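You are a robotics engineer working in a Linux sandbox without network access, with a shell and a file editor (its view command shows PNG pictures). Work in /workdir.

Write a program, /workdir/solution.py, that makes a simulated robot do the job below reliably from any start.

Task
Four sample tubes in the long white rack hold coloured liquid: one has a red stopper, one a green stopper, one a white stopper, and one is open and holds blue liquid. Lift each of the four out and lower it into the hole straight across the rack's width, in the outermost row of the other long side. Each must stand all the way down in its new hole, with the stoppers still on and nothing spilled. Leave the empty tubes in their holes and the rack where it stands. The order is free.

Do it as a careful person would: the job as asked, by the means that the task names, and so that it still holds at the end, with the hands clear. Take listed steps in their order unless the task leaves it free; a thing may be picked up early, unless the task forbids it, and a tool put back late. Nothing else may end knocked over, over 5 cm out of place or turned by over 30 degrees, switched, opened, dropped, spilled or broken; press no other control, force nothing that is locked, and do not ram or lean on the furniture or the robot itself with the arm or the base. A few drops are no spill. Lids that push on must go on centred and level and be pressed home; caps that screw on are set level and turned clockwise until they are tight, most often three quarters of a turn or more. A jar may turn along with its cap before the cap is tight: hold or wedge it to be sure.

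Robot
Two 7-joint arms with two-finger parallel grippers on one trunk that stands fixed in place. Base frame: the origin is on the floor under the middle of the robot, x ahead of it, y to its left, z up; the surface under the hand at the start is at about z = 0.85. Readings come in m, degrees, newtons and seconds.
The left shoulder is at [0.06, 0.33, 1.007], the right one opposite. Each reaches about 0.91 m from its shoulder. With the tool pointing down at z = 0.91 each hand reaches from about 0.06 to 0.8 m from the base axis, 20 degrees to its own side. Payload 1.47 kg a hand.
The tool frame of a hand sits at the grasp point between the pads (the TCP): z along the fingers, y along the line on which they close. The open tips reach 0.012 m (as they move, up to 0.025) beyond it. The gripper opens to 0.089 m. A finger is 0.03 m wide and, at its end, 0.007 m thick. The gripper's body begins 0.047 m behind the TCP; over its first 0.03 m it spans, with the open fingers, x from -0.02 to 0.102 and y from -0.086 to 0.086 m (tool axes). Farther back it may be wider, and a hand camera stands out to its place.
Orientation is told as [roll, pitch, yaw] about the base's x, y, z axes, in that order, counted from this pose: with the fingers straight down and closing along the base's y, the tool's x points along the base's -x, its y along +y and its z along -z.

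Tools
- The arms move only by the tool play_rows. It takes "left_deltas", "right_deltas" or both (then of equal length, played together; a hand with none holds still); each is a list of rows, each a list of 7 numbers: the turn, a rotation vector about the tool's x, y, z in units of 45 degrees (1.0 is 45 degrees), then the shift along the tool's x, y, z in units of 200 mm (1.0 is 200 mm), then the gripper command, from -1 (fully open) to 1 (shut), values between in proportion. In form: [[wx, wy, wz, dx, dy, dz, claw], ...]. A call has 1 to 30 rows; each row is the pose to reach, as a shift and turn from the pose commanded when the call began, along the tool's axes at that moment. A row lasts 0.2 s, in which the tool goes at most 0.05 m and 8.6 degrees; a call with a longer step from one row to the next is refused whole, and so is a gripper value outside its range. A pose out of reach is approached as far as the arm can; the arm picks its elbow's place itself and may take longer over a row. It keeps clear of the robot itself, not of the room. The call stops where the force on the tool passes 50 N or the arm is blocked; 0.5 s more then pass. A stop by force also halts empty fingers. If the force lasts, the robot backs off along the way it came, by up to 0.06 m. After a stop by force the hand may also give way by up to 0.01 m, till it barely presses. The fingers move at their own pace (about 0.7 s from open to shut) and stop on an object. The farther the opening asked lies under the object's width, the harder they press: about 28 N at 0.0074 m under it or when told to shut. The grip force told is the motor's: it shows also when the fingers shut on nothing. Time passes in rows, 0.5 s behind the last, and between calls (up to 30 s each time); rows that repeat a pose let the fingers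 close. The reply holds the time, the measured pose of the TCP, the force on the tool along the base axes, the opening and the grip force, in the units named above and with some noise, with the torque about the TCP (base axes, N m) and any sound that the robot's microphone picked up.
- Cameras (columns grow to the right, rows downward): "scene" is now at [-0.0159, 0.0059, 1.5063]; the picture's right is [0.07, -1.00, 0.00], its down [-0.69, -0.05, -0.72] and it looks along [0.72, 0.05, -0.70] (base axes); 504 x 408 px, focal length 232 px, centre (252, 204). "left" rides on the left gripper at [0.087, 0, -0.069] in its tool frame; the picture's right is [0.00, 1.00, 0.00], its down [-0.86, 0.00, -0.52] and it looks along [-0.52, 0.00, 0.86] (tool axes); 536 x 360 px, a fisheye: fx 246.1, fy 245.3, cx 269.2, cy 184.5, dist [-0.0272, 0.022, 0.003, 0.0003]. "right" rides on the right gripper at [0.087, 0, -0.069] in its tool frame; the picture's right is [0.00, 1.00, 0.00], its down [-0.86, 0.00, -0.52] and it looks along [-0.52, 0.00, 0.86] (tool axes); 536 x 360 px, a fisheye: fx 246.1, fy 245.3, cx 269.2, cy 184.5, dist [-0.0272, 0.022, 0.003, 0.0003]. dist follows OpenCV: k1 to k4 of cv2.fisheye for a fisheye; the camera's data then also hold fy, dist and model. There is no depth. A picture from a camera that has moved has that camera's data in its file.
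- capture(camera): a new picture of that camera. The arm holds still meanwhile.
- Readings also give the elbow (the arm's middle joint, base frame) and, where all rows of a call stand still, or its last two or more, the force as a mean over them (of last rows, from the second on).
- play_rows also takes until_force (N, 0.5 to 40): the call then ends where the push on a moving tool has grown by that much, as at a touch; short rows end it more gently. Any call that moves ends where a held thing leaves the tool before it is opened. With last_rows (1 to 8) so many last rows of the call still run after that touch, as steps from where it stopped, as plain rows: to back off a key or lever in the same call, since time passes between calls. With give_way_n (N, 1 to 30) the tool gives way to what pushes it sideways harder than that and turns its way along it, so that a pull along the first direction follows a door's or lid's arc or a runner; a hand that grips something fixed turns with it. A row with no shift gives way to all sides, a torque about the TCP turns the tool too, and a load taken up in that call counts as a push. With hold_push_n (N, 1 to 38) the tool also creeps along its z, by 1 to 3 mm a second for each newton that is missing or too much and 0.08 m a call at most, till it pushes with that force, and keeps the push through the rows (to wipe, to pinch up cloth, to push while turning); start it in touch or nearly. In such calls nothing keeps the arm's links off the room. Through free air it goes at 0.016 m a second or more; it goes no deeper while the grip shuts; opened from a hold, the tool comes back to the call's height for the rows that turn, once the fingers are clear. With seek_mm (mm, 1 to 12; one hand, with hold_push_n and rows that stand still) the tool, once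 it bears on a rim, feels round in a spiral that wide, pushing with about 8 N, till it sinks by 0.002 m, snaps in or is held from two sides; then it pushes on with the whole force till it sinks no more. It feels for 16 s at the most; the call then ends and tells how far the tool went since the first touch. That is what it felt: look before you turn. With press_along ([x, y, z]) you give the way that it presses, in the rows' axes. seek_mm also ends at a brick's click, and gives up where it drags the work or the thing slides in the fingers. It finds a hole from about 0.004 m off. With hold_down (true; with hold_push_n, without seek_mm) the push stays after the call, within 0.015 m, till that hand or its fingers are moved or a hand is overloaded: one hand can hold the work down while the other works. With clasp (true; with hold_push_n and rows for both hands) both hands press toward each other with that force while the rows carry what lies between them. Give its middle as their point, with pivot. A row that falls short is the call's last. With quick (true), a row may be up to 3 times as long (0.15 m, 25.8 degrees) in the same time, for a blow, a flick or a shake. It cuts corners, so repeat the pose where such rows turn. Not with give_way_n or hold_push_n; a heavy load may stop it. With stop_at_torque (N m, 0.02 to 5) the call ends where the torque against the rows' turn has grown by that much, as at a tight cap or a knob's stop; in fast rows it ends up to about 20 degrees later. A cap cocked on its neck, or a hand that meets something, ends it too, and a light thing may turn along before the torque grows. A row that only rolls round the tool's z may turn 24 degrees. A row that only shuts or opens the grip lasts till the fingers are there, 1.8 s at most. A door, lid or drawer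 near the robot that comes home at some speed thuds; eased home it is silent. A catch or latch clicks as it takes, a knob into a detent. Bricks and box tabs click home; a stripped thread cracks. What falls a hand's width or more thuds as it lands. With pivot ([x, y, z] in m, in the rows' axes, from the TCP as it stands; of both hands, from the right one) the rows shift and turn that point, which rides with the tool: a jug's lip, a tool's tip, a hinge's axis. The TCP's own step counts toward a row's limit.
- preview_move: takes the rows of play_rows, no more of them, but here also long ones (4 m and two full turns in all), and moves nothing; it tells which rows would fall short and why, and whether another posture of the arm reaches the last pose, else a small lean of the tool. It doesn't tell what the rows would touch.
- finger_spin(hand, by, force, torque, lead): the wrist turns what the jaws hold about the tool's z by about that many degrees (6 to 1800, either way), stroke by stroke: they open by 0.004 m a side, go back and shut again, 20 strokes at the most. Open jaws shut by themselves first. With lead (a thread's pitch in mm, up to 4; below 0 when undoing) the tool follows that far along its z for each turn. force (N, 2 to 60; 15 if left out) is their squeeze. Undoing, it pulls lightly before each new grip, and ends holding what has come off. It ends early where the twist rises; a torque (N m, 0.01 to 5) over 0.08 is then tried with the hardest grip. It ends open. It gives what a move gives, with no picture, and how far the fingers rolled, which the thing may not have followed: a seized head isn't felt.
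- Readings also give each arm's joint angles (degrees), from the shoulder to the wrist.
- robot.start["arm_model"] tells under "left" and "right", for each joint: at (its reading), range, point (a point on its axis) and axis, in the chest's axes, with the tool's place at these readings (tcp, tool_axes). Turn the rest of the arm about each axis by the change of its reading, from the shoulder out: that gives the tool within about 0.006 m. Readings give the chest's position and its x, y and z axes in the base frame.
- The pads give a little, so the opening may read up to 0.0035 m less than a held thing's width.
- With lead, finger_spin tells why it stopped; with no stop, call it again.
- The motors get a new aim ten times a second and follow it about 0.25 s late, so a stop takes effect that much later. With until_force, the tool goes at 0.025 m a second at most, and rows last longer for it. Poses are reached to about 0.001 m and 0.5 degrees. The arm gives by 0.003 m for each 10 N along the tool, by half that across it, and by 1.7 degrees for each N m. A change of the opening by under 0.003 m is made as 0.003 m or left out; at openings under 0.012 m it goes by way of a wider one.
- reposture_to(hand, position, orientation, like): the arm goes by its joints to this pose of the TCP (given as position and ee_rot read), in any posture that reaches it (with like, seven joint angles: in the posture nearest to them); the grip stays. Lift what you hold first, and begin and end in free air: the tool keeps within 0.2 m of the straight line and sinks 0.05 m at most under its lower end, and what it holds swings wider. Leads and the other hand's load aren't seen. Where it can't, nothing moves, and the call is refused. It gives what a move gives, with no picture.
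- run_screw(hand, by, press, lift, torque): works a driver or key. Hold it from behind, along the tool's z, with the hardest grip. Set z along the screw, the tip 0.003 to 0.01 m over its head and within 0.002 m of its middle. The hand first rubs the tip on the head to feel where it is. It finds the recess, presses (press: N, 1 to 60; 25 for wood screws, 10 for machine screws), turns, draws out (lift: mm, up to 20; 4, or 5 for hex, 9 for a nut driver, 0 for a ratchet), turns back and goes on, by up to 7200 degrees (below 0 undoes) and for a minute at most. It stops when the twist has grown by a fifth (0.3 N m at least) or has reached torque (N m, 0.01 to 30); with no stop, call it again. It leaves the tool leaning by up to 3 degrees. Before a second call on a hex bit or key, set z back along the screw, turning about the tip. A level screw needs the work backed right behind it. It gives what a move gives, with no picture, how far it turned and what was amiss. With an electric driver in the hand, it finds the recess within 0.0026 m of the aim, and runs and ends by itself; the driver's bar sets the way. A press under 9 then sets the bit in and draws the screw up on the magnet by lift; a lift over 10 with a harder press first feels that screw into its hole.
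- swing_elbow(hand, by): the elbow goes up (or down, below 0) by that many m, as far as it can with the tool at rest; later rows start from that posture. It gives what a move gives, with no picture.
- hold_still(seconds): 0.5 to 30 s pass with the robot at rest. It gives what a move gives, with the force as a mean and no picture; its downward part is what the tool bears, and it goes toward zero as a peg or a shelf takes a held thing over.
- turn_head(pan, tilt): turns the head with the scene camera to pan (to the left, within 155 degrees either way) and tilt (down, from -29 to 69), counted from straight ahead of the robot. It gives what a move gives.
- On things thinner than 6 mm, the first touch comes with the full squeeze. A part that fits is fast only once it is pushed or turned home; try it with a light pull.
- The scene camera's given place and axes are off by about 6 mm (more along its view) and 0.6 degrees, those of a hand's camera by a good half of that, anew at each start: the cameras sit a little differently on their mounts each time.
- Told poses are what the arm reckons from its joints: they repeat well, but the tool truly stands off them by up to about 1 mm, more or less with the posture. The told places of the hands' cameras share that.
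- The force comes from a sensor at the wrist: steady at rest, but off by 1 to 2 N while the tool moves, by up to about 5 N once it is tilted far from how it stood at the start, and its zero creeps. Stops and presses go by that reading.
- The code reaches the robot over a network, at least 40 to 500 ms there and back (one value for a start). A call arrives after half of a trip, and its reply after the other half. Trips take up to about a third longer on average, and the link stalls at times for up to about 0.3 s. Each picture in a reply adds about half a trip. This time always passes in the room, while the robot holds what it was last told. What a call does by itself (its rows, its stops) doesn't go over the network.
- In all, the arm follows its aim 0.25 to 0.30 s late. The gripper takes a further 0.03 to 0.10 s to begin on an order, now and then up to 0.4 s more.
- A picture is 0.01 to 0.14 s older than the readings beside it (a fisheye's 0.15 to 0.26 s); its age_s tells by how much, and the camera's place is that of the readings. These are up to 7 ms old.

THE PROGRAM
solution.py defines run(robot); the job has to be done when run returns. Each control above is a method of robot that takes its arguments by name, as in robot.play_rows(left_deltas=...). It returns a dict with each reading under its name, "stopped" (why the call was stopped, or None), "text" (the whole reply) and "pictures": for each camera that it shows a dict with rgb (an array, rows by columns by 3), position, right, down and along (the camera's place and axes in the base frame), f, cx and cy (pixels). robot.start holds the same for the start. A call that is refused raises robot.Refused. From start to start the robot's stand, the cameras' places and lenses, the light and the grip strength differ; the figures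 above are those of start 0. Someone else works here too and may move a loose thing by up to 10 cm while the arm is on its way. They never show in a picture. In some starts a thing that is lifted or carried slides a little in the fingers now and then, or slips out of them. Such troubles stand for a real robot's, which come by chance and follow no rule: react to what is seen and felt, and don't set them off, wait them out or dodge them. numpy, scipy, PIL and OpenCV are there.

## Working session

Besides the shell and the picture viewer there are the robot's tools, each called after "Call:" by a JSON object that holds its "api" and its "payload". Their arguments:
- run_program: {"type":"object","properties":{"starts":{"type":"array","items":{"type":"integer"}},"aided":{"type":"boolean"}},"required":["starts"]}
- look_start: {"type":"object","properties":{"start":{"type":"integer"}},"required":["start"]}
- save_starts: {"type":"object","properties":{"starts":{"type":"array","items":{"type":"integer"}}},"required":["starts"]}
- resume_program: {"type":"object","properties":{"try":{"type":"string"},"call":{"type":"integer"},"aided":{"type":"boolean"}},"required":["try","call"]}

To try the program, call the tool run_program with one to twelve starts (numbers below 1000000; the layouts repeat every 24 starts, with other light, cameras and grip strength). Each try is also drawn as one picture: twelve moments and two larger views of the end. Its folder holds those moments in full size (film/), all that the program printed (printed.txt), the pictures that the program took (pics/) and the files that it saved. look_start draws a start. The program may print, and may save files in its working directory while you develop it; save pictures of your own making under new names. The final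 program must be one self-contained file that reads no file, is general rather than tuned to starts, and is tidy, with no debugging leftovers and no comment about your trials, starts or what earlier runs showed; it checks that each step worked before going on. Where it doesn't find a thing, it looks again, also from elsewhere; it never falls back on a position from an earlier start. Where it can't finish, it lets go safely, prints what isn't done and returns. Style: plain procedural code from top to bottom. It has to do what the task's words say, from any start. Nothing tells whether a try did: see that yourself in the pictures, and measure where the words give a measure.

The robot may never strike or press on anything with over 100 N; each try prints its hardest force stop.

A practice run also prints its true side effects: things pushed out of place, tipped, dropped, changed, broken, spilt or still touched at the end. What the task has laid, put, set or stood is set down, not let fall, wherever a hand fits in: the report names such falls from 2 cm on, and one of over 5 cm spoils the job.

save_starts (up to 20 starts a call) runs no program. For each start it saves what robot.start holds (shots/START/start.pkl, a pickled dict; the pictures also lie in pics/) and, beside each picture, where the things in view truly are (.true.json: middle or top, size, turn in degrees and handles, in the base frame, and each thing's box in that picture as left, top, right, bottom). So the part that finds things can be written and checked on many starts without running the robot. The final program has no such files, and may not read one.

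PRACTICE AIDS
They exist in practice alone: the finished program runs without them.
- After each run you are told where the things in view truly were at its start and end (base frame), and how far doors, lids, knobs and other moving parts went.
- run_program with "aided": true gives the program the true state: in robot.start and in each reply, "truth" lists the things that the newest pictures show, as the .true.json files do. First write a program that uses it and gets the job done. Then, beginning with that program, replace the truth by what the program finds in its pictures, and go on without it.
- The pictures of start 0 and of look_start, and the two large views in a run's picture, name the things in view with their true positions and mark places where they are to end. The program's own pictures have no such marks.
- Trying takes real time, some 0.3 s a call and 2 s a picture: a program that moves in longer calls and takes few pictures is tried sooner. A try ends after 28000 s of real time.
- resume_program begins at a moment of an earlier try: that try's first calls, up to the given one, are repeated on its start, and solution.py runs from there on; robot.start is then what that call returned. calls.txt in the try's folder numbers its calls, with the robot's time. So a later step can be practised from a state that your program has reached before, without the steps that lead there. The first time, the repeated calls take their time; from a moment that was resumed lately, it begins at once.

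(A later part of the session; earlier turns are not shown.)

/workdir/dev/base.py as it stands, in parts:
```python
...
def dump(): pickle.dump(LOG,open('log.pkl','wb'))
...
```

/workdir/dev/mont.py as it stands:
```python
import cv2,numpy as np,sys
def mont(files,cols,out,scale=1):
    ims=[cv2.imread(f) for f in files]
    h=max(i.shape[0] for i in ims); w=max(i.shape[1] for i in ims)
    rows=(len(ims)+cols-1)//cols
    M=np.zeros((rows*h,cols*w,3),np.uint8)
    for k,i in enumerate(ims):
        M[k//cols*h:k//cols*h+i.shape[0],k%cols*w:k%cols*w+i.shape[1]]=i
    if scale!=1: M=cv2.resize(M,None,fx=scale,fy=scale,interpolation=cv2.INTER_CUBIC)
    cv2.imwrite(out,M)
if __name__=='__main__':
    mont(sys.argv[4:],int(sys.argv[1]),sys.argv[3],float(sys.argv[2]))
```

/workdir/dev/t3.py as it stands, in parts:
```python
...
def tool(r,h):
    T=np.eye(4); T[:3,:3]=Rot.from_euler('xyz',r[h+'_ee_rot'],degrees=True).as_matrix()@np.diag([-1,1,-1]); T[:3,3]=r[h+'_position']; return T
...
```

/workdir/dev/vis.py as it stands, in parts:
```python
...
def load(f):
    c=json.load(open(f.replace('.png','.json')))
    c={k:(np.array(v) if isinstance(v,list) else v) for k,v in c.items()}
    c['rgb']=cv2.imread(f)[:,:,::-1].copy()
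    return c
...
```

View /workdir/view/a.png

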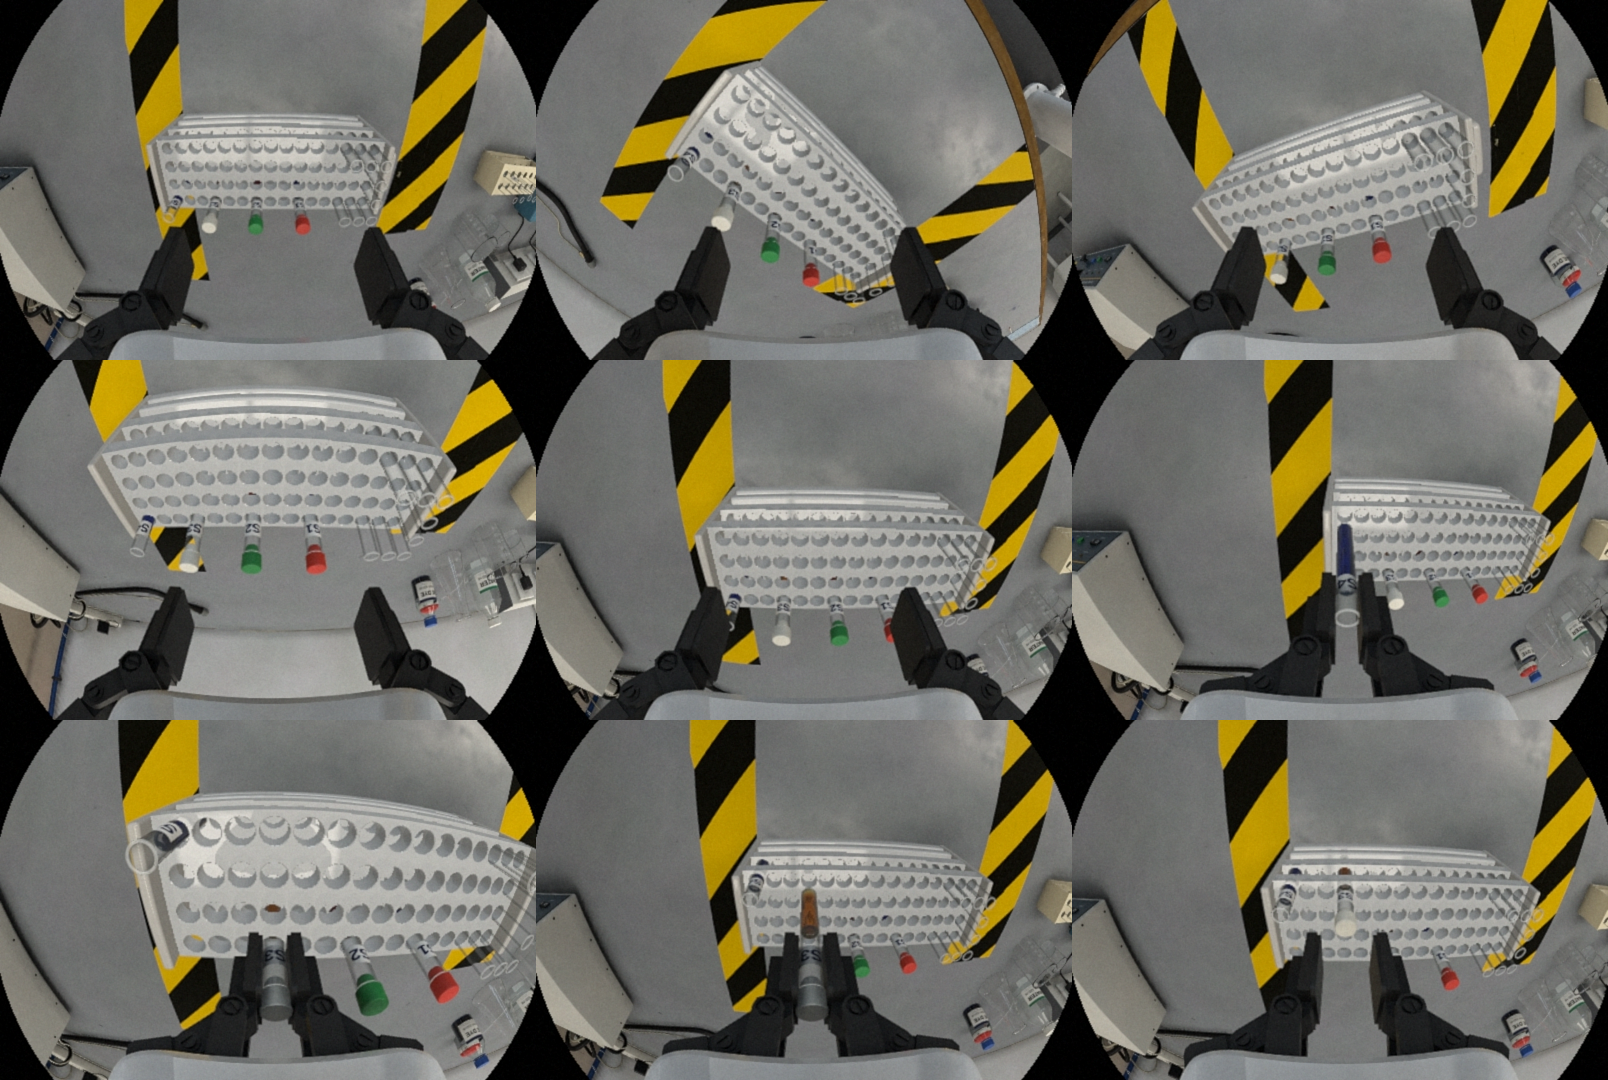

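```bash
cd /workdir; cp solution.py dev/collect.py; cat > dev/v.py <<'E'
from types import SimpleNamespace

import cv2
import numpy as np
from scipy.ndimage import gaussian_filter, map_coordinates
from scipy.spatial.transform import Rotation

BENCH_HEIGHT = 0.85
ROWS, COLUMNS = 4, 15
ROW_PITCH, COLUMN_PITCH = 0.02162, 0.01522
HOLE_RADIUS = 0.0068
RACK_HEIGHT = 0.1025
HOLE_DEPTH = 0.0655
TUBE_RADIUS = 0.006
TUBE_TOP = 0.0355
STOPPER_TOP = 0.0465
UP = np.array([0.0, 0.0, 1.0])
TOOL_DOWN = np.diag([-1.0, 1.0, -1.0])
CAMERA_PLACE = np.array([0.0867, 0.0, -0.0686])
CAMERA_AXES = Rotation.from_euler('zy', [90, -31.15], degrees=True).as_matrix()


def frame(position=(0, 0, 0), axes=np.eye(3)):
    pose = np.eye(4)
    pose[:3, :3], pose[:3, 3] = axes, position
    return pose


def turn(rotation_vector):
    return Rotation.from_rotvec(rotation_vector).as_matrix()


def into(pose, points):
    return (points - pose[:3, 3]) @ pose[:3, :3]


def out_of(pose, points):
    return points @ pose[:3, :3].T + pose[:3, 3]


def unit(vectors):
    return vectors / np.linalg.norm(vectors, axis=-1, keepdims=True)


def circle(radius, angles):
    return radius * np.stack([np.cos(angles), np.sin(angles), 0 * angles], -1)


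def hole(row, column):
    row, column = np.broadcast_arrays(row, column)
    return np.stack([(row - (ROWS - 1) / 2) * ROW_PITCH, (column - (COLUMNS - 1) / 2) * COLUMN_PITCH, 0 * row], -1)


def project(picture, points):
    radius = np.hypot(points[..., 0], points[..., 1]) + 1e-12
    angle = np.arctan2(radius, points[..., 2])
    bent = angle * np.polyval([*picture['dist'][::-1], 1], angle ** 2)
    return points[..., :2] * (bent / radius)[..., None] * [picture['f'], picture['fy']] + [picture['cx'], picture['cy']]


def colours(picture, points):
    pixels = project(picture, points).astype(np.float32)
    return cv2.remap(picture['rgb'], pixels[..., 0], pixels[..., 1], cv2.INTER_LINEAR).astype(np.float32)


def gradient_of(grey):
    return [gaussian_filter(grey, 0.8, order=order) for order in ((0, 1), (1, 0))]


def trace(picture, lines):
    corners = project(picture, lines)
    along = unit(np.diff(corners, axis=-2))
    return (corners[..., 1:, :] + corners[..., :-1, :]) / 2, along[..., ::-1] * [-1, 1]


def slope_at(gradient, pixels, normals):
    parts = [map_coordinates(part, [pixels[..., 1], pixels[..., 0]], order=3) for part in gradient]
    return parts[0] * normals[..., 0] + parts[1] * normals[..., 1]


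def find_edges(gradient, pixels, normals, reach, least):
    steps = np.arange(-reach, reach + 0.01, 0.5)
    slopes = slope_at(gradient, pixels[..., None, :] + normals[..., None, :] * steps[:, None], normals[..., None, :])
    peak = slopes[..., 1:-1].argmax(-1)
    before, top, after = (np.take_along_axis(slopes, peak[..., None] + k, -1)[..., 0] for k in range(3))
    found = (top > least) & (top > before) & (top > after)
    offsets = steps[peak + 1] + 0.25 * (after - before) / np.maximum(2 * top - before - after, 1e-6)
    return np.where(found, offsets, 100.0)


def fit_outline(picture, gradient, outline, spread, reaches, least):
    x = np.zeros(len(spread))
    for reach in reaches:
        pixels, normals = trace(picture, outline(x * spread))
        offsets = find_edges(gradient, pixels, normals, reach, least).ravel()
        moved = [trace(picture, outline((x + 0.01 * d) * spread))[0] for d in np.eye(len(x))]
        jacobian = np.array([((m - pixels) * normals).sum(-1).ravel() / 0.01 for m in moved])
        step = np.zeros(len(x))
        for _ in range(6):
            left = offsets - step @ jacobian
            weighted = jacobian * (offsets < 100) / (0.1 * (1 + (left / (reach / 5)) ** 2))
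            step = np.linalg.solve(weighted @ jacobian.T + np.eye(len(x)), weighted @ offsets - x)
        x += step
    return x * spread, np.mean(abs(left) < 0.5)


def rims(rows, columns, radius):
    centres = hole(np.array(rows)[:, None], np.array(columns))
    return centres[..., None, :] + circle(radius, np.linspace(0, 2 * np.pi, 25))


def plate_gradient(picture):
    return gradient_of(np.log(np.maximum(picture['rgb'].mean(2), 60)))


def fit_rack(picture, guess, dbg=None):
    gradient = plate_gradient(picture)
    for _ in range(2):
        def outline(x):
            return out_of(guess @ frame(x[:3], turn(x[3:6])), rims(range(ROWS), range(COLUMNS), HOLE_RADIUS + x[6]))
        x, share = fit_outline(picture, gradient, outline, np.array([0.005] * 3 + [0.01] * 3 + [0.0002]),
                               (4, 3, 2, 1.5, 1.5), 0.015)
        guess = guess @ frame(x[:3], turn(x[3:6]))
        wide = out_of(guess, rims(range(-3, ROWS + 3), range(-7, COLUMNS + 7), HOLE_RADIUS + x[6]))
        seen = (abs(find_edges(gradient, *trace(picture, wide), 1.5, 0.015)) < 0.5).mean(-1)
        windows = np.lib.stride_tricks.sliding_window_view(seen ** 2, (ROWS, COLUMNS)).sum((2, 3))
        row, column = np.unravel_index(windows.argmax(), windows.shape)
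        if dbg is not None: dbg.append((seen, windows, x))
        if (row, column) == (3, 7):
            return guess, share
        guess = guess @ frame(hole(row, column) - hole(3, 7))
    return guess, 0.0


def told_camera(picture):
    axes = Rotation.from_matrix(np.array([picture['right'], picture['down'], picture['along']]).T)
    return frame(picture['position'], axes.as_matrix())


def search_rack(picture, camera, heights):
    cell = 0.002
    def grid(half_x, half_y):
        x, y = np.mgrid[-half_x:half_x + 1e-6:cell, -half_y:half_y + 1e-6:cell]
        return np.stack([x, y, 0 * x], -1)
    plate = grid(0.042, 0.116)
    centres = hole(np.arange(ROWS)[:, None], np.arange(COLUMNS)).reshape(-1, 3)
    gap = np.linalg.norm(plate[:, :, None] - centres, axis=-1).min(-1) - HOLE_RADIUS
    template = np.clip(gap / cell + 0.5, 0, 1).astype(np.float32)
    area = grid(0.26, 0.26) 
    best, pose = -1, None
    for height in heights:
        middle = camera[:3, 3] + camera[:3, 2] * (height - camera[2, 3]) / camera[2, 2]
        for yaw in np.radians(np.arange(-90, 90, 3)):
            plane = frame(middle, turn(UP * yaw))
            grey = colours(picture, into(camera, out_of(plane, area))).mean(2)
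            detail = np.clip(grey - cv2.GaussianBlur(grey, (0, 0), 3), -15, 15)
            _, score, _, (j, i) = cv2.minMaxLoc(cv2.matchTemplate(detail, template, cv2.TM_CCOEFF_NORMED))
            if score > best:
                best, pose = score, plane @ frame(area[i, j] - plate[0, 0])
    return pose, best
E
cat > dev/u1.py <<'E'
import sys,glob,pickle,time; sys.path.insert(0,'dev')
from v import *
np.set_printoptions(precision=2,suppress=True,linewidth=200)
print(CAMERA_AXES)
res={}
for run in sorted(glob.glob('runs/00[68]_start*')):
    L=pickle.load(open(run+'/log.pkl','rb')); W,X=pickle.load(open(run+'/cal.pkl','rb'))
    n=0
    for l in L:
        if l['tag']=='start': continue
        c=l['r']['pictures'][l['cam']]
        cam=told_camera(c)@X
        dbg=[]; t=time.time()
        G,share=fit_rack(c,np.linalg.inv(cam)@W,dbg)
        D=np.linalg.inv(W)@cam@G
        w=dbg[-1][1]; m=np.sort(w.ravel())[-2:]
        tag=l['tag']+str(n) if l['tag']=='survey' else l['tag']; n+=1
        res.setdefault(tag,[]).append(np.r_[share,len(dbg),m[1]-m[0],D[:3,3]*1e3,Rotation.from_matrix(D[:3,:3]).as_rotvec(degrees=True),dbg[-1][2][6]*1e3,time.time()-t])
for k,v in res.items():
    v=np.array(v); print('%-8s'%k,'minshare %.2f it %d minmargin %.2f'%(v[:,0].min(),v[:,1].max(),v[:,2].min()),'mean',v[:,3:].mean(0),'sd',v[:,3:9].std(0))
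E
python3 dev/u1.py
```

```text
[[ 0.   -0.86 -0.52]
 [ 1.    0.    0.  ]
 [ 0.   -0.52  0.86]]
survey0  minshare 0.71 it 1 minmargin 1.29 mean [-0.02 -0.1  -0.11 -0.04  0.04 -0.02 -0.12  0.23] sd [0.1  0.15 0.12 0.04 0.11 0.04]
survey1  minshare 0.70 it 1 minmargin 0.95 mean [ 0.07  0.01  0.12 -0.    0.07 -0.03 -0.1   0.23] sd [0.09 0.05 0.18 0.13 0.12 0.05]
survey2  minshare 0.74 it 1 minmargin 1.01 mean [ 0.14 -0.03 -0.03 -0.01  0.12 -0.01 -0.08  0.23] sd [0.1  0.12 0.16 0.07 0.11 0.04]
survey3  minshare 0.87 it 1 minmargin 2.38 mean [ 0.02  0.07  0.01 -0.01  0.08  0.01 -0.05  0.22] sd [0.02 0.11 0.1  0.02 0.03 0.04]
survey4  minshare 0.79 it 1 minmargin 2.10 mean [ 0.09  0.05  0.15 -0.    0.04 -0.04 -0.08  0.23] sd [0.08 0.1  0.09 0.02 0.07 0.02]
above0   minshare 0.76 it 1 minmargin 0.93 mean [ 0.14  0.28  0.43 -0.04  0.06 -0.02 -0.1   0.24] sd [0.31 0.22 0.22 0.02 0.03 0.03]
around0  minshare 0.71 it 1 minmargin 0.56 mean [ 0.04  0.3   0.42 -0.03  0.1  -0.01 -0.08  0.24] sd [0.18 0.13 0.14 0.   0.05 0.03]
grip0    minshare 0.71 it 1 minmargin 0.65 mean [ 0.14  0.24  0.41 -0.02  0.09 -0.01 -0.07  0.24] sd [0.2  0.19 0.19 0.03 0.07 0.03]
up0      minshare 0.68 it 1 minmargin 0.51 mean [-0.06  0.22  0.2  -0.08 -0.04 -0.06 -0.13  0.23] sd [0.23 0.21 0.09 0.03 0.05 0.01]
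across0  minshare 0.73 it 1 minmargin 0.03 mean [ 0.04  0.16  0.09  0.01  0.19 -0.04 -0.22  0.23] sd [0.16 0.21 0.15 0.04 0.07 0.05]
in0      minshare 0.78 it 1 minmargin 1.19 mean [ 0.05  0.17  0.39 -0.02  0.08 -0.08 -0.19  0.22] sd [0.16 0.14 0.12 0.01 0.05 0.02]
done0    minshare 0.78 it 1 minmargin 2.36 mean [-0.05  0.04  0.2  -0.    0.17 -0.08 -0.19  0.23] sd [0.23 0.22 0.15 0.03 0.06 0.03]
above1   minshare 0.73 it 1 minmargin 2.05 mean [-0.02  0.13  0.37 -0.03  0.05 -0.04 -0.04  0.21] sd [0.17 0.13 0.14 0.01 0.05 0.02]
around1  minshare 0.76 it 1 minmargin 2.24 mean [-0.03  0.19  0.37  0.01  0.08 -0.04 -0.03  0.22] sd [0.18 0.11 0.11 0.02 0.04 0.04]
grip1    minshare 0.74 it 1 minmargin 2.32 mean [-0.02  0.22  0.32  0.02  0.1  -0.04 -0.02  0.21] sd [0.21 0.21 0.17 0.02 0.06 0.03]
up1      minshare 0.65 it 1 minmargin 1.61 mean [-0.11  0.04  0.22 -0.08 -0.09 -0.08 -0.04  0.21] sd [0.12 0.09 0.19 0.02 0.03 0.03]
across1  minshare 0.70 it 1 minmargin 2.07 mean [ 0.03  0.14  0.09 -0.06  0.21 -0.06 -0.15  0.21] sd [0.18 0.65 0.15 0.03 0.06 0.09]
in1      minshare 0.67 it 1 minmargin 1.84 mean [-0.1   0.11  0.39 -0.02  0.08 -0.1  -0.14  0.22] sd [0.16 0.15 0.11 0.02 0.05 0.01]
done1    minshare 0.71 it 1 minmargin 1.12 mean [-0.06  0.14  0.17 -0.02  0.16 -0.07 -0.14  0.21] sd [0.17 0.55 0.1  0.03 0.07 0.08]
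above2   minshare 0.74 it 1 minmargin 2.84 mean [-0.08  0.08  0.28  0.02  0.05 -0.02 -0.02  0.22] sd [0.13 0.13 0.17 0.02 0.04 0.02]
around2  minshare 0.73 it 1 minmargin 2.09 mean [ 0.05  0.19  0.36  0.04  0.05 -0.01 -0.01  0.23] sd [0.13 0.09 0.15 0.03 0.04 0.03]
grip2    minshare 0.72 it 1 minmargin 2.14 mean [0.02 0.31 0.29 0.04 0.07 0.   0.   0.21] sd [0.15 0.6  0.16 0.02 0.06 0.08]
up2      minshare 0.63 it 1 minmargin 1.95 mean [-0.11 -0.02  0.03 -0.    0.06 -0.03  0.    0.23] sd [0.13 0.11 0.1  0.04 0.08 0.02]
across2  minshare 0.70 it 1 minmargin 2.53 mean [ 0.    0.31  0.13 -0.02  0.17 -0.01 -0.11  0.21] sd [0.21 0.87 0.19 0.04 0.09 0.13]
in2      minshare 0.63 it 1 minmargin 2.07 mean [ 0.04  0.11  0.21 -0.02  0.09 -0.06 -0.09  0.22] sd [0.15 0.18 0.09 0.03 0.05 0.02]
done2    minshare 0.68 it 1 minmargin 2.42 mean [-0.03  0.4   0.06 -0.02  0.16 -0.01 -0.11  0.22] sd [0.18 0.84 0.08 0.02 0.06 0.12]
above3   minshare 0.71 it 1 minmargin 1.83 mean [-0.08  0.02  0.1   0.06  0.07  0.02 -0.01  0.21] sd [0.24 0.24 0.17 0.03 0.02 0.02]
around3  minshare 0.71 it 1 minmargin 1.77 mean [0.13 0.11 0.26 0.03 0.06 0.02 0.   0.23] sd [0.2  0.17 0.05 0.03 0.02 0.03]
grip3    minshare 0.69 it 1 minmargin 1.64 mean [0.1  0.63 0.23 0.05 0.05 0.08 0.01 0.22] sd [0.17 0.96 0.13 0.03 0.05 0.13]
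up3      minshare 0.64 it 1 minmargin 1.52 mean [-0.2  -0.01 -0.01  0.08  0.13  0.01 -0.    0.23] sd [0.1  0.15 0.05 0.03 0.03 0.03]
across3  minshare 0.66 it 1 minmargin 1.44 mean [ 0.04  0.63  0.02  0.02  0.17  0.09 -0.11  0.22] sd [0.23 1.24 0.2  0.04 0.09 0.18]
in3      minshare 0.58 it 1 minmargin 1.14 mean [ 0.01 -0.    0.09  0.01  0.13 -0.02 -0.09  0.2 ] sd [0.21 0.08 0.14 0.02 0.07 0.03]
done3    minshare 0.67 it 1 minmargin 1.51 mean [-0.02  0.73 -0.03  0.01  0.13  0.1  -0.1   0.21] sd [0.2  1.35 0.13 0.03 0.11 0.19]
```

```bash
cd /workdir; cat > dev/u2.py <<'E'
import sys,glob,pickle,time; sys.path.insert(0,'dev')
from v import *
np.set_printoptions(precision=2,suppress=True,linewidth=200)
out=[]
for run in sorted(glob.glob('runs/00[68]_start*')):
    L=pickle.load(open(run+'/log.pkl','rb')); W,X=pickle.load(open(run+'/cal.pkl','rb'))
    for l in L:
        if l['tag'] not in('across0','grip0','survey'): continue
        c=l['r']['pictures'][l['cam']]
        cam=told_camera(c)@X
        dbg=[]
        G,share=fit_rack(c,np.linalg.inv(cam)@W,dbg)
        seen,w,_=dbg[-1]; o=np.argsort(w.ravel())[-2:]
        out.append((w.ravel()[o[1]]-w.ravel()[o[0]],run,l['tag'],np.unravel_index(o[0],w.shape),seen))
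out.sort(key=lambda o:o[0])
for o in out[:4]:
    print(o[:4]); print((o[4][2:8,5:24]*24).round().astype(int))
pickle.dump(out,open('/tmp/seen.pkl','wb'))
E
python3 dev/u2.py
```

```text
(np.float64(0.027777777777771462), 'runs/008_start7', 'across0', (np.int64(3), np.int64(8)))
[[ 0  0  3  1  3  4  2  2  3  3  0  0  4  6  5  1  4  0  0]
 [ 0  0  7 12 12 14 18 17 17 17 20 19 19 21 19 22 22  1  0]
 [ 0  2  3 12 18 16 19 17 18 18 20 22 21 20 23 18 16  4  6]
 [ 0  1  0 18 18 23 19 21 24 24 21 22 21 22 21 21 21  3  0]
 [ 0  0  0 11 20 16 24 24 19 18 23 19 17 22 21 23 22  4  1]
 [ 0  1  0  1  0  3  1  0  0  6  0  0  2  2  0  1  1  1  6]]
(np.float64(0.07638888888888573), 'runs/006_start2', 'across0', (np.int64(3), np.int64(8)))
[[ 0  1  1  0  1  2  0  0  0  2  0  1  1  3  6  7  2  0  0]
 [ 0  2  7 15 15 14 17 16 16 17 19 19 18 21 21 24 21  0  0]
 [ 0  2  3 16 16 16 19 17 17 17 20 20 19 19 22 20 15  3  1]
 [ 0  1  0 16 20 22 22 20 24 24 24 22 22 22 22 22 20  1  0]
 [ 0  3  0 11 21 17 24 24 18 21 23 19 17 21 22 23 20  2  2]
 [ 1  1  4  2  0  3  0  0  0  2  0  0  0  1  0  2  4  0  2]]
(np.float64(0.09722222222221433), 'runs/006_start3', 'across0', (np.int64(3), np.int64(8)))
[[ 0  1  2  2  2  4  0  1  2  3  1  2  3  4  2  5  5  0  0]
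 [ 0  0  9 15 14 17 16 16 17 17 20 18 19 21 22 22 18  0  0]
 [ 0  2  4 14 22 17 19 18 16 17 22 21 20 20 21 20 17  5  3]
 [ 0  1  1 14 21 21 21 19 24 24 22 22 22 23 24 22 22  4  0]
 [ 0  2  0 13 17 16 23 24 19 19 24 20 16 22 23 23 23  1  0]
 [ 0  3  0  1  0  2  1  0  0  5  0  0  0  1  0  2  4  0  1]]
(np.float64(0.10069444444444287), 'runs/008_start12', 'across0', (np.int64(3), np.int64(8)))
[[ 0  2  1  1  0  1  1  0  0  2  3  0  0  0  3  2  1  0  5]
 [ 0  0  8 12 13 13 13 16 16 18 16 18 18 18 20 20 24  2  0]
 [ 0  1  2 15 14 15 17 17 16 18 17 19 21 18 20 20 15  5  5]
 [ 0  0  6 21 19 20 19 18 20 23 24 21 21 20 17 20 21  3  1]
 [ 1  0  1  6 20 19 22 24 20 18 23 19 23 21 23 21 19  3  3]
 [ 3  0  4  0  0  5  0  0  0  2  0  0  4  0  0  3  2  6  2]]
```

```bash
cd /workdir; python3 - <<'E'
import re
s=open('dev/v.py').read()
s=s.replace("if (row, column) == (3, 7):","if windows.max() < windows[3, 7] + 0.5:")
open('dev/v.py','w').write(s)
E
cat > dev/u3.py <<'E'
import sys,glob,pickle,time,json; sys.path.insert(0,'dev')
from v import *
np.set_printoptions(precision=3,suppress=True,linewidth=200)
for n in (0,1,2,3,4,5):
    st=pickle.load(open('shots/%d/start.pkl'%n,'rb'))
    print(n,st['left_position'],st['right_position'])
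    for h in ('left','right'):
        c=st['pictures'][h]; cam=told_camera(c); t=time.time()
        P,sc=search_rack(c,cam,0.9525+np.arange(-0.016,0.017,0.004))
        G,share=fit_rack(c,np.linalg.inv(cam)@P)
        print('  ',h,'%.2f'%sc,P[:3,3],'%.0f'%np.degrees(np.arctan2(P[1,0],P[0,0])),'share %.2f'%share,(cam@G)[:3,3],'%.1f'%(time.time()-t))
E
python3 dev/u3.py; python3 dev/mont.py 2 1 view/a.png start0/pics/000_left.png start0/pics/000_right.png
```

```text
0 [0.4163, 0.2024, 1.1346] [0.3532, -0.1693, 1.1171]
   left 0.72 [0.468 0.065 0.949] 0 share 0.78 [0.468 0.05  0.948] 11.4
   right 0.52 [ 0.454 -0.026  0.961] 0 share 0.82 [0.456 0.054 0.956] 10.1
1 [0.3811, 0.0931, 1.2063] [0.3821, -0.261, 1.1175]
   left 0.73 [ 0.461 -0.044  0.949] 0 share 0.72 [ 0.46  -0.044  0.95 ] 9.0
   right 0.58 [ 0.453 -0.123  0.957] 0 share 0.83 [ 0.452 -0.049  0.959] 11.0
2 [0.3766, 0.1081, 1.1448] [0.3618, -0.1509, 1.1795]
   left 0.79 [ 0.462 -0.002  0.953] 0 share 0.80 [ 0.46  -0.001  0.955] 10.7
   right 0.78 [ 0.463 -0.015  0.957] 0 share 0.82 [ 0.463 -0.     0.957] 12.0
3 [0.3505, 0.175, 1.174] [0.3482, -0.1789, 1.1278]
   left 0.73 [0.461 0.048 0.953] 0 share 0.83 [0.458 0.049 0.956] 9.0
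   right 0.51 [ 0.467 -0.041  0.949] 0 share 0.83 [0.467 0.051 0.948] 10.3
4 [0.3752, 0.1123, 1.1981] [0.3285, -0.213, 1.1734]
   left 0.61 [ 0.464 -0.024  0.949] 0 share 0.80 [ 0.463 -0.055  0.949] 10.7
   right 0.76 [ 0.464 -0.073  0.949] 0 share 0.82 [ 0.463 -0.058  0.949] 10.7
5 [0.3591, 0.1565, 1.11] [0.3362, -0.2007, 1.1947]
   left 0.67 [0.461 0.014 0.949] 0 share 0.81 [0.46  0.    0.951] 9.4
   right 0.66 [ 0.462 -0.066  0.957] 0 share 0.84 [ 0.462 -0.005  0.956] 9.2
```

```bash
cd /workdir; python3 - <<'E'
s=open('dev/v.py').read()
i=s.index('def search_rack')
s=s[:i]+'''def flat_grid(half_x, half_y, cell):
    x, y = np.mgrid[-half_x:half_x + cell / 2:cell, -half_y:half_y + cell / 2:cell]
    return np.stack([x, y, 0 * x], -1)


def search_rack(picture, camera):
    cell = 0.002
    plate, area = flat_grid(0.042, 0.116, cell), flat_grid(0.26, 0.26, cell)
    centres = hole(np.arange(ROWS)[:, None], np.arange(COLUMNS)).reshape(-1, 3)
    gap = np.linalg.norm(plate[:, :, None] - centres, axis=-1).min(-1) - HOLE_RADIUS
    template = np.clip(gap / cell + 0.5, 0, 1).astype(np.float32)
    best, pose = -1, None
    for height in BENCH_HEIGHT + RACK_HEIGHT + np.arange(-0.015, 0.016, 0.005):
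        middle = camera[:3, 3] + camera[:3, 2] * (height - camera[2, 3]) / camera[2, 2]
        grey = colours(picture, into(camera, middle + area)).mean(2)
        detail = np.clip(grey - cv2.GaussianBlur(grey, (0, 0), 3), -15, 15)
        for yaw in range(-90, 90, 3):
            turned = cv2.warpAffine(detail, cv2.getRotationMatrix2D([len(area) // 2] * 2, -yaw, 1), detail.shape)
            _, score, _, (j, i) = cv2.minMaxLoc(cv2.matchTemplate(turned, template, cv2.TM_CCOEFF_NORMED))
            if score > best:
                best, pose = score, frame(middle, turn(UP * np.radians(yaw))) @ frame(area[i, j] - plate[0, 0])
    return pose, best
'''
open('dev/v.py','w').write(s)
E
cat > dev/u3.py <<'E'
import sys,glob,pickle,time,json; sys.path.insert(0,'dev')
from v import *
np.set_printoptions(precision=3,suppress=True,linewidth=200)
for n in range(24):
    st=pickle.load(open('shots/%d/start.pkl'%n,'rb'))
    o=''
    for h in ('left','right'):
        c=st['pictures'][h]; cam=told_camera(c); t=time.time()
        Z=frame(axes=turn(UP*np.radians(n*7%100-50)))
        P,sc=search_rack(c,Z@cam); P=np.linalg.inv(Z)@P
        G,share=fit_rack(c,np.linalg.inv(cam)@P)
        o+='  %.2f share %.2f %s %.1fs'%(sc,share,(cam@G)[:3,3],time.time()-t)
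    print(n,o)
E
python3 dev/u3.py
```

```text
0   0.65 share 0.78 [0.468 0.05  0.948] 2.6s  0.49 share 0.82 [0.456 0.054 0.956] 2.0s
1   0.67 share 0.72 [ 0.46  -0.044  0.95 ] 2.1s  0.60 share 0.83 [ 0.452 -0.049  0.959] 2.5s
2   0.80 share 0.80 [ 0.46  -0.001  0.955] 2.3s  0.77 share 0.82 [ 0.463 -0.     0.957] 2.5s
3   0.72 share 0.83 [0.458 0.049 0.956] 2.3s  0.49 share 0.83 [0.467 0.051 0.948] 2.6s
4   0.58 share 0.80 [ 0.463 -0.055  0.949] 2.6s  0.73 share 0.82 [ 0.463 -0.058  0.949] 2.5s
5   0.67 share 0.81 [0.46  0.    0.951] 2.3s  0.66 share 0.84 [ 0.462 -0.005  0.956] 2.4s
6   0.75 share 0.81 [0.465 0.05  0.946] 2.6s  0.61 share 0.85 [0.466 0.05  0.95 ] 2.8s
7   0.75 share 0.86 [ 0.462 -0.054  0.956] 2.3s  0.58 share 0.84 [ 0.46  -0.052  0.958] 2.4s
8   0.71 share 0.83 [ 0.46  -0.002  0.948] 2.4s  0.63 share 0.84 [ 0.467 -0.002  0.943] 1.8s
9   0.73 share 0.82 [0.46  0.045 0.951] 1.6s  0.54 share 0.88 [0.466 0.053 0.946] 1.8s
10   0.57 share 0.71 [ 0.461 -0.053  0.947] 1.7s  0.72 share 0.84 [ 0.465 -0.058  0.945] 2.4s
11   0.70 share 0.82 [0.457 0.002 0.953] 2.1s  0.63 share 0.81 [ 0.465 -0.004  0.949] 2.3s
12   0.68 share 0.79 [0.465 0.047 0.944] 1.8s  0.58 share 0.81 [0.461 0.046 0.956] 1.9s
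13   0.62 share 0.81 [ 0.461 -0.051  0.949] 2.0s  0.70 share 0.81 [ 0.467 -0.053  0.949] 1.7s
14   0.79 share 0.78 [ 0.46  -0.     0.954] 2.0s  0.72 share 0.83 [ 0.458 -0.001  0.957] 2.0s
15   0.80 share 0.79 [ 0.46  -0.054  0.952] 2.3s  0.64 share 0.87 [ 0.463 -0.05   0.949] 1.7s
16   0.65 share 0.81 [ 0.459 -0.004  0.955] 1.5s  0.64 share 0.84 [ 0.466 -0.001  0.949] 1.7s
17   0.63 share 0.80 [ 0.464 -0.007  0.949] 1.6s  0.53 share 0.85 [0.465 0.001 0.952] 1.7s
18   0.75 share 0.81 [ 0.464 -0.002  0.944] 1.5s  0.67 share 0.82 [ 0.47  -0.001  0.942] 1.7s
19   0.72 share 0.84 [ 0.463 -0.002  0.951] 2.0s  0.49 share 0.74 [ 0.459 -0.004  0.957] 2.0s
20   0.68 share 0.83 [0.47  0.002 0.946] 1.9s  0.64 share 0.83 [ 0.464 -0.002  0.949] 1.9s
21   0.77 share 0.81 [ 0.459 -0.003  0.955] 1.7s  0.71 share 0.80 [ 0.463 -0.003  0.951] 1.9s
22   0.72 share 0.81 [ 0.459 -0.002  0.957] 1.7s  0.57 share 0.82 [ 0.464 -0.     0.949] 1.9s
23   0.71 share 0.79 [0.461 0.001 0.952] 1.8s  0.66 share 0.84 [0.463 0.    0.952] 1.9s
```

```bash
cd /workdir; cat >> dev/v.py <<'E'


def tool_pose(readings, hand):
    axes = Rotation.from_euler('xyz', readings[hand + '_ee_rot'], degrees=True).as_matrix() @ TOOL_DOWN
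    return frame(readings[hand + '_position'], axes)


def finger_edges(opening, shape=(0.0166, 0.0134, 0.0063, 0.0088, 0.009)):
    near, far, thick, tip, pad = shape
    ends = np.array([[(near, thick, tip - 0.002), (near, thick, tip - 0.014)],
                     [(near, 0.002, tip), (near, thick - 0.001, tip)],
                     [(-0.009, 0, pad), (0.009, 0, pad)],
                     [(-far, 0, pad - 0.03), (-far, 0, pad - 0.004)]]) + [0, opening / 2, 0]
    lines = np.linspace(ends[:, 0], ends[:, 1], 11, axis=1)
    return np.concatenate([lines[:, ::-1], lines * [1, -1, 1]])


def level_axes(views):
    seen = [view.rack[:3, 2] for view in views] + list(CAMERA_AXES)
    told = [view.tool[2, :3] for view in views] + list(np.eye(3))
    return Rotation.align_vectors(told, seen, [1] * len(views) + [0.05] * 3)[0].as_matrix()
E
cat > dev/cache.py <<'E'
import sys,glob,pickle,time; sys.path.insert(0,'dev')
from v import *
out={}
for run in sorted(glob.glob('runs/00[68]_start*')):
    L=pickle.load(open(run+'/log.pkl','rb')); W,X=pickle.load(open(run+'/cal.pkl','rb'))
    V=[]
    for l in L:
        if l['tag']=='start': continue
        h=l['cam']; c=l['r']['pictures'][h]
        cam=told_camera(c)@X
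        G,share=fit_rack(c,np.linalg.inv(cam)@W)
        V.append(SimpleNamespace(tag=l['tag'],hand=h,picture=c,rack=G,tool=tool_pose(l['r'],h),width=l['r'][h+'_width'],truth=l['r']['truth'],cam=cam))
    out[run[5:]]=V
pickle.dump(out,open('dev/views.pkl','wb'))
E
python3 dev/cache.py
cat > dev/u4.py <<'E'
import sys,glob,pickle,time; sys.path.insert(0,'dev')
from v import *
np.set_printoptions(precision=2,suppress=True,linewidth=200)
D=pickle.load(open('dev/views.pkl','rb'))
shape=np.array((0.0166, 0.0134, 0.0063, 0.0088, 0.009))
for it in range(3):
  res=[];ims=[]
  for run,V in D.items():
    vs=[v for v in V if v.tag=='survey']
    A=level_axes(vs)
    M=np.linalg.inv(vs[0].tool)@vs[0].cam
    g=gradient_of(np.minimum(np.max([v.picture['rgb'].mean(2) for v in vs],0),110))
    c=vs[0].picture; w=vs[0].width
    x,share=fit_outline(c,g,lambda x:into(frame(CAMERA_PLACE+x,A),finger_edges(w,shape)),np.full(3,0.005),(20,14,10,6,4,2,1.5),4)
    F=frame(CAMERA_PLACE+x,A)
    ds,_=fit_outline(c,g,lambda s:into(F,finger_edges(w,shape+s)),np.full(5,0.002),(2,1.5),4)
    # rack place by this calibration against hand-eye
    e=(vs[4].tool@F@vs[4].rack-vs[4].tool@M@vs[4].rack)[:3,3]
    res.append(np.r_[e*1e3,ds*1e3])
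    if it==2: print(run,vs[0].hand,x*1e3,'%.2f'%share,'d',(F-M)[:3,3]*1e3,Rotation.from_matrix(F[:3,:3]@M[:3,:3].T).as_rotvec(degrees=True),'rack',(vs[4].tool@F@vs[4].rack)[:3,3]*1e3)
    im=cv2.resize(vs[0].picture['rgb'][210:340,110:430,::-1],None,fx=2.5,fy=2.5,interpolation=cv2.INTER_CUBIC)
    p,n=trace(c,into(F,finger_edges(w,shape)))
    for (u,v),q in zip(p.reshape(-1,2),n.reshape(-1,2)):
        a=(np.array([u-110,v-210])+.5)*2.5; cv2.line(im,a.astype(int),(a+q*5).astype(int),(0,0,255))
    ims.append(im)
  res=np.array(res); print(res.mean(0),res.std(0)); shape+=res.mean(0)[3:]/1e3; print(shape*1e3)
cv2.imwrite('view/a.png',np.vstack([np.hstack(ims[:2]),np.hstack(ims[2:4])]))
E
python3 dev/u4.py
```

```text
[-0.02 -0.08  0.37  0.27 -0.04 -0.04 -0.43  0.87] [0.75 1.36 0.64 0.55 0.2  0.44 0.61 0.29]
[16.87 13.36  6.26  8.37  9.87]
[-0.02 -0.07  0.35  0.09 -0.   -0.06 -0.12  0.02] [0.75 1.37 0.46 0.63 0.2  0.45 0.71 0.06]
[16.96 13.36  6.2   8.25  9.9 ]
006_start0 left [ 2.42  1.42 -4.08] 0.94 d [ 0.34 -0.42  0.42] [-0.06 -0.08 -0.07] rack [463.69  49.76 952.31]
006_start1 right [-9.91  0.95  8.74] 0.99 d [ 1.29 -2.01  0.31] [ 0.01 -0.05 -0.18] rack [463.66 -50.55 952.62]
006_start2 right [-0.98  2.02  4.1 ] 1.00 d [ 0.08 -2.17 -0.47] [-0.1  -0.1  -0.05] rack [463.8   -0.62 952.28]
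006_start3 left [-4.75  0.34  4.7 ] 0.96 d [ 0.45 -0.92 -0.75] [-0.01 -0.07  0.08] rack [463.82  49.6  952.95]
006_start4 right [-0.25  3.08 -2.68] 0.88 d [-0.32  1.36 -0.27] [ 0.01 -0.13 -0.04] rack [464.   -50.29 952.67]
006_start5 right [-0.8   5.58  3.83] 0.99 d [1.2  1.13 0.08] [-0.04 -0.12 -0.15] rack [463.93  -0.77 952.7 ]
008_start10 right [ 2.76  4.62 -5.71] 1.00 d [-0.16  2.36 -0.81] [ 0.02 -0.02  0.02] rack [463.83 -50.24 952.81]
008_start11 right [ 0.16  3.69 -3.3 ] 0.88 d [-0.77 -0.66 -0.21] [ 0.04 -0.13  0.06] rack [464.08  -1.15 952.64]
008_start12 left [ 0.9   3.42 -7.3 ] 0.93 d [0.55 0.25 0.15] [-0.05 -0.11 -0.08] rack [463.38  49.48 952.41]
008_start13 right [ 0.04  1.98 -4.22] 0.95 d [ 1.13 -1.04  0.21] [ 0.02 -0.03  0.02] rack [463.85 -50.33 952.58]
008_start6 left [ 4.72 -3.02 -6.12] 1.00 d [ 0.13  0.14 -0.63] [-0.02 -0.05  0.2 ] rack [463.52  48.7  953.94]
008_start7 right [-0.73 -0.3   5.91] 0.88 d [-1.25  1.92 -0.9 ] [ 0.02 -0.1  -0.08] rack [463.35 -50.49 952.3 ]
008_start8 right [ 4.05  0.61 -6.98] 1.00 d [ 0.48 -1.91  0.77] [-0.02 -0.18 -0.09] rack [463.47  -1.16 952.23]
008_start9 left [-0.92  2.9  -1.02] 1.00 d [0.35 0.1  0.01] [-0.03 -0.06  0.21] rack [463.38  49.25 952.67]
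[-0.02 -0.07  0.34  0.06  0.01 -0.05 -0.07  0.01] [0.75 1.37 0.46 0.63 0.2  0.44 0.71 0.06]
[17.02 13.36  6.15  8.18  9.9 ]
```

View /workdir/view/a.png

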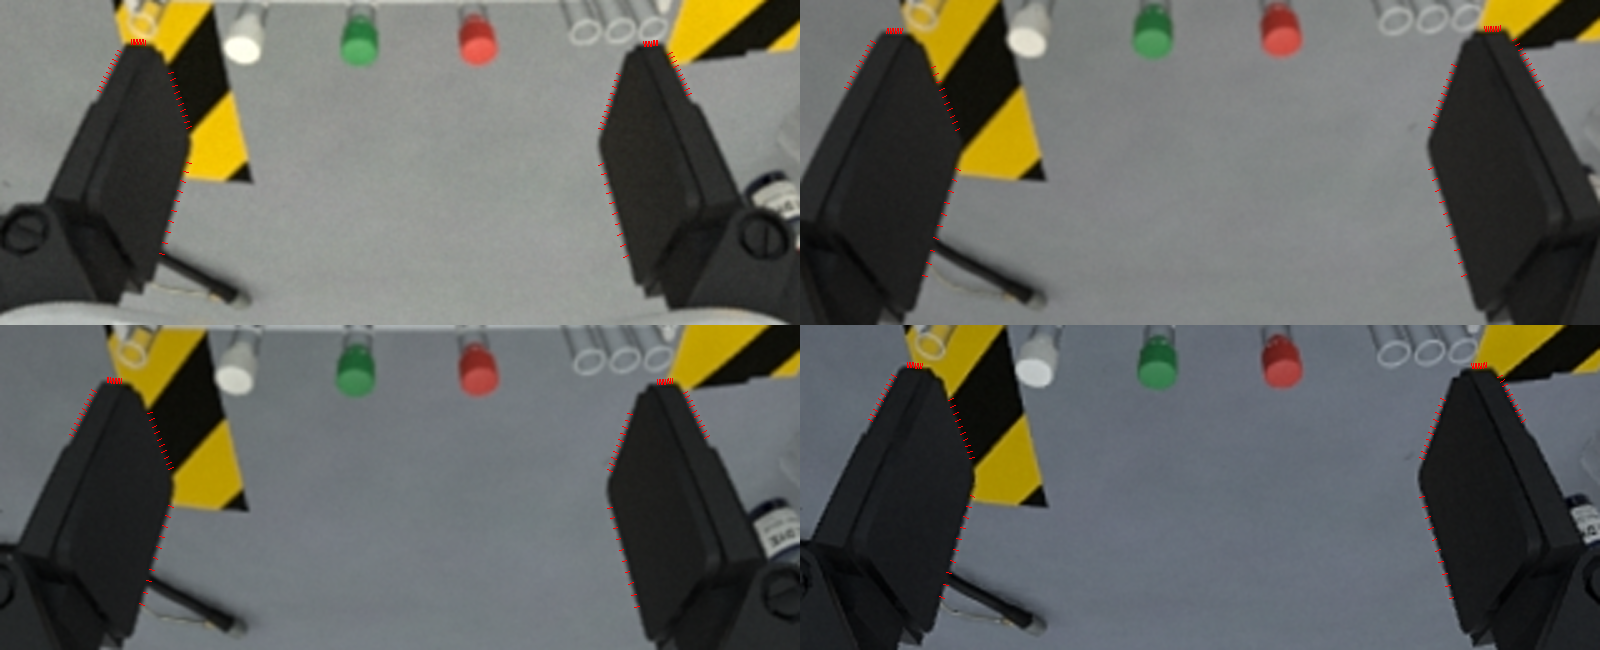

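```bash
cd /workdir; sed -i 's/shape=(0.0166, 0.0134, 0.0063, 0.0088, 0.009)/shape=(0.017, 0.0134, 0.0062, 0.0082, 0.0099)/' dev/v.py; cat >> dev/v.py <<'E'


def calibrate(views, opening):
    axes = level_axes(views)
    brightest = np.max([view.picture['rgb'].mean(2) for view in views], 0)
    shift, share = fit_outline(views[0].picture, gradient_of(np.minimum(brightest, 110)),
                               lambda x: into(frame(CAMERA_PLACE + x, axes), finger_edges(opening)),
                               np.full(3, 0.005), (20, 14, 10, 6, 4, 2, 1.5), 4)
    return frame(CAMERA_PLACE + shift, axes), share


def foot_edges(mount, foot, radius):
    upward = unit(-foot)
    centre = foot + upward * TUBE_RADIUS
    sight = unit(centre - mount[:3, 3])
    side = unit(np.cross(upward, sight))
    angles = np.linspace(0, np.pi, 19)[:, None]
    bend = centre + radius * (np.cos(angles) * side + np.sin(angles) * np.cross(side, sight) * SG)
    wall = np.linspace(0.003, 0.03, 10)[:, None] * upward
    return into(mount, np.concatenate([bend[0] + wall[::-1], bend, bend[-1] + wall]))
SG=-1

def find_foot(picture, mount, depth, dbg=None):
    gradient = gradient_of(picture['rgb'].min(2).astype(float))
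    guesses = flat_grid(0.015, 0.004, 0.001).reshape(-1, 3) + [0, 0, depth]
    lines = np.array([foot_edges(mount, guess, 0.0055) for guess in guesses])
    guess = guesses[slope_at(gradient, *trace(picture, lines)).sum(1).argmax()]
    x, share = fit_outline(picture, gradient, lambda x: foot_edges(mount, guess + [x[0], x[1], 0], 0.0055 + x[2]),
                           np.array([0.002, 0.002, 0.0003]), (2.5, 2, 1.5), 5)
    if dbg is not None: dbg.append(0.0055+x[2])
    return guess + [x[0], x[1], 0], share
E
cat > dev/u5.py <<'E'
import sys,glob,pickle,time; sys.path.insert(0,'dev')
from v import *
np.set_printoptions(precision=2,suppress=True,linewidth=200)
D=pickle.load(open('dev/views.pkl','rb'))
ims=[];res=[]
for run,V in D.items():
    vs=[v for v in V if v.tag=='survey']
    M,_=calibrate(vs,vs[0].width)
    T={v.tag:v for v in V}; line=run
    for k in range(4):
        g,a=T['grip%d'%k],T['across%d'%k]
        depth=into(g.tool,out_of(g.tool@M@g.rack,hole(3,3*k)-UP*HOLE_DEPTH))
        dbg=[]
        foot,share=find_foot(a.picture,M,depth[2],dbg)
        off=into(M@a.rack,foot)-hole(0,3*k)
        tr=min([t for t in a.truth if t['name']=='sample tube'],key=lambda t:np.linalg.norm(np.array(t['centre'])-a.tool[:3,3]+[0,0,.05]))
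        rel=into(a.tool,np.array(tr['centre']))
        line+=' | f%s %.2f off%s'%(foot[:2]*1e3,share,off[:2]*1e3)
        res.append(np.r_[depth*1e3,foot[:2]*1e3,off*1e3,dbg[0]*1e3,rel*1e3,share])
        p,n=trace(a.picture,foot_edges(M,foot,dbg[0])); u0,v0=(project(a.picture,into(M,foot))-[20,12]).astype(int)
        im=cv2.resize(a.picture['rgb'][v0:v0+48,u0:u0+40,::-1],None,fx=5,fy=5,interpolation=cv2.INTER_CUBIC)
        for (u,v),q in zip(p.reshape(-1,2),n.reshape(-1,2)):
            b=(np.array([u-u0,v-v0])+.5)*5; cv2.line(im,b.astype(int),(b+q*5).astype(int),(0,255,0))
        ims.append(im)
    print(line)
res=np.array(res); print(res.mean(0),res.std(0),res.min(0),sep='\n'); print([res[k::4,8].mean() for k in range(4)],[res[k::4,3].mean() for k in range(4)])
cv2.imwrite('view/a.png',np.vstack([np.hstack(ims[i:i+8]) for i in range(0,32,8)]))
E
python3 dev/u5.py; for r in runs/008_start{6,7,8,9,10,11,12,13}; do echo $r $(grep catch $r/printed.txt); done
```

```text
006_start0 | f[-3.36 -0.21] 0.53 off[ 2.66 -0.12] | f[7.57 0.1 ] 0.47 off[-8.12  0.53] | f[ 9.16 -0.23] 0.47 off[-8.31  0.78] | f[ 8.63 -0.01] 0.53 off[-7.19  0.85]
runs/008_start6 catch 2 0 0 catch 2 -1 -1
runs/008_start7 catch 3 0 0
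runs/008_start8 catch 1 0 0 catch 3 0 0
runs/008_start9
runs/008_start10 catch 3 0 0
runs/008_start11 catch 1 0 0 catch 3 0 0
runs/008_start12
runs/008_start13 catch 3 0 0Traceback (most recent call last):
  File "/workdir/dev/u5.py", line 11, in <module>
    g,a=T['grip%d'%k],T['across%d'%k]
        ~^^^^^^^^^^^^
KeyError: 'grip3'
```

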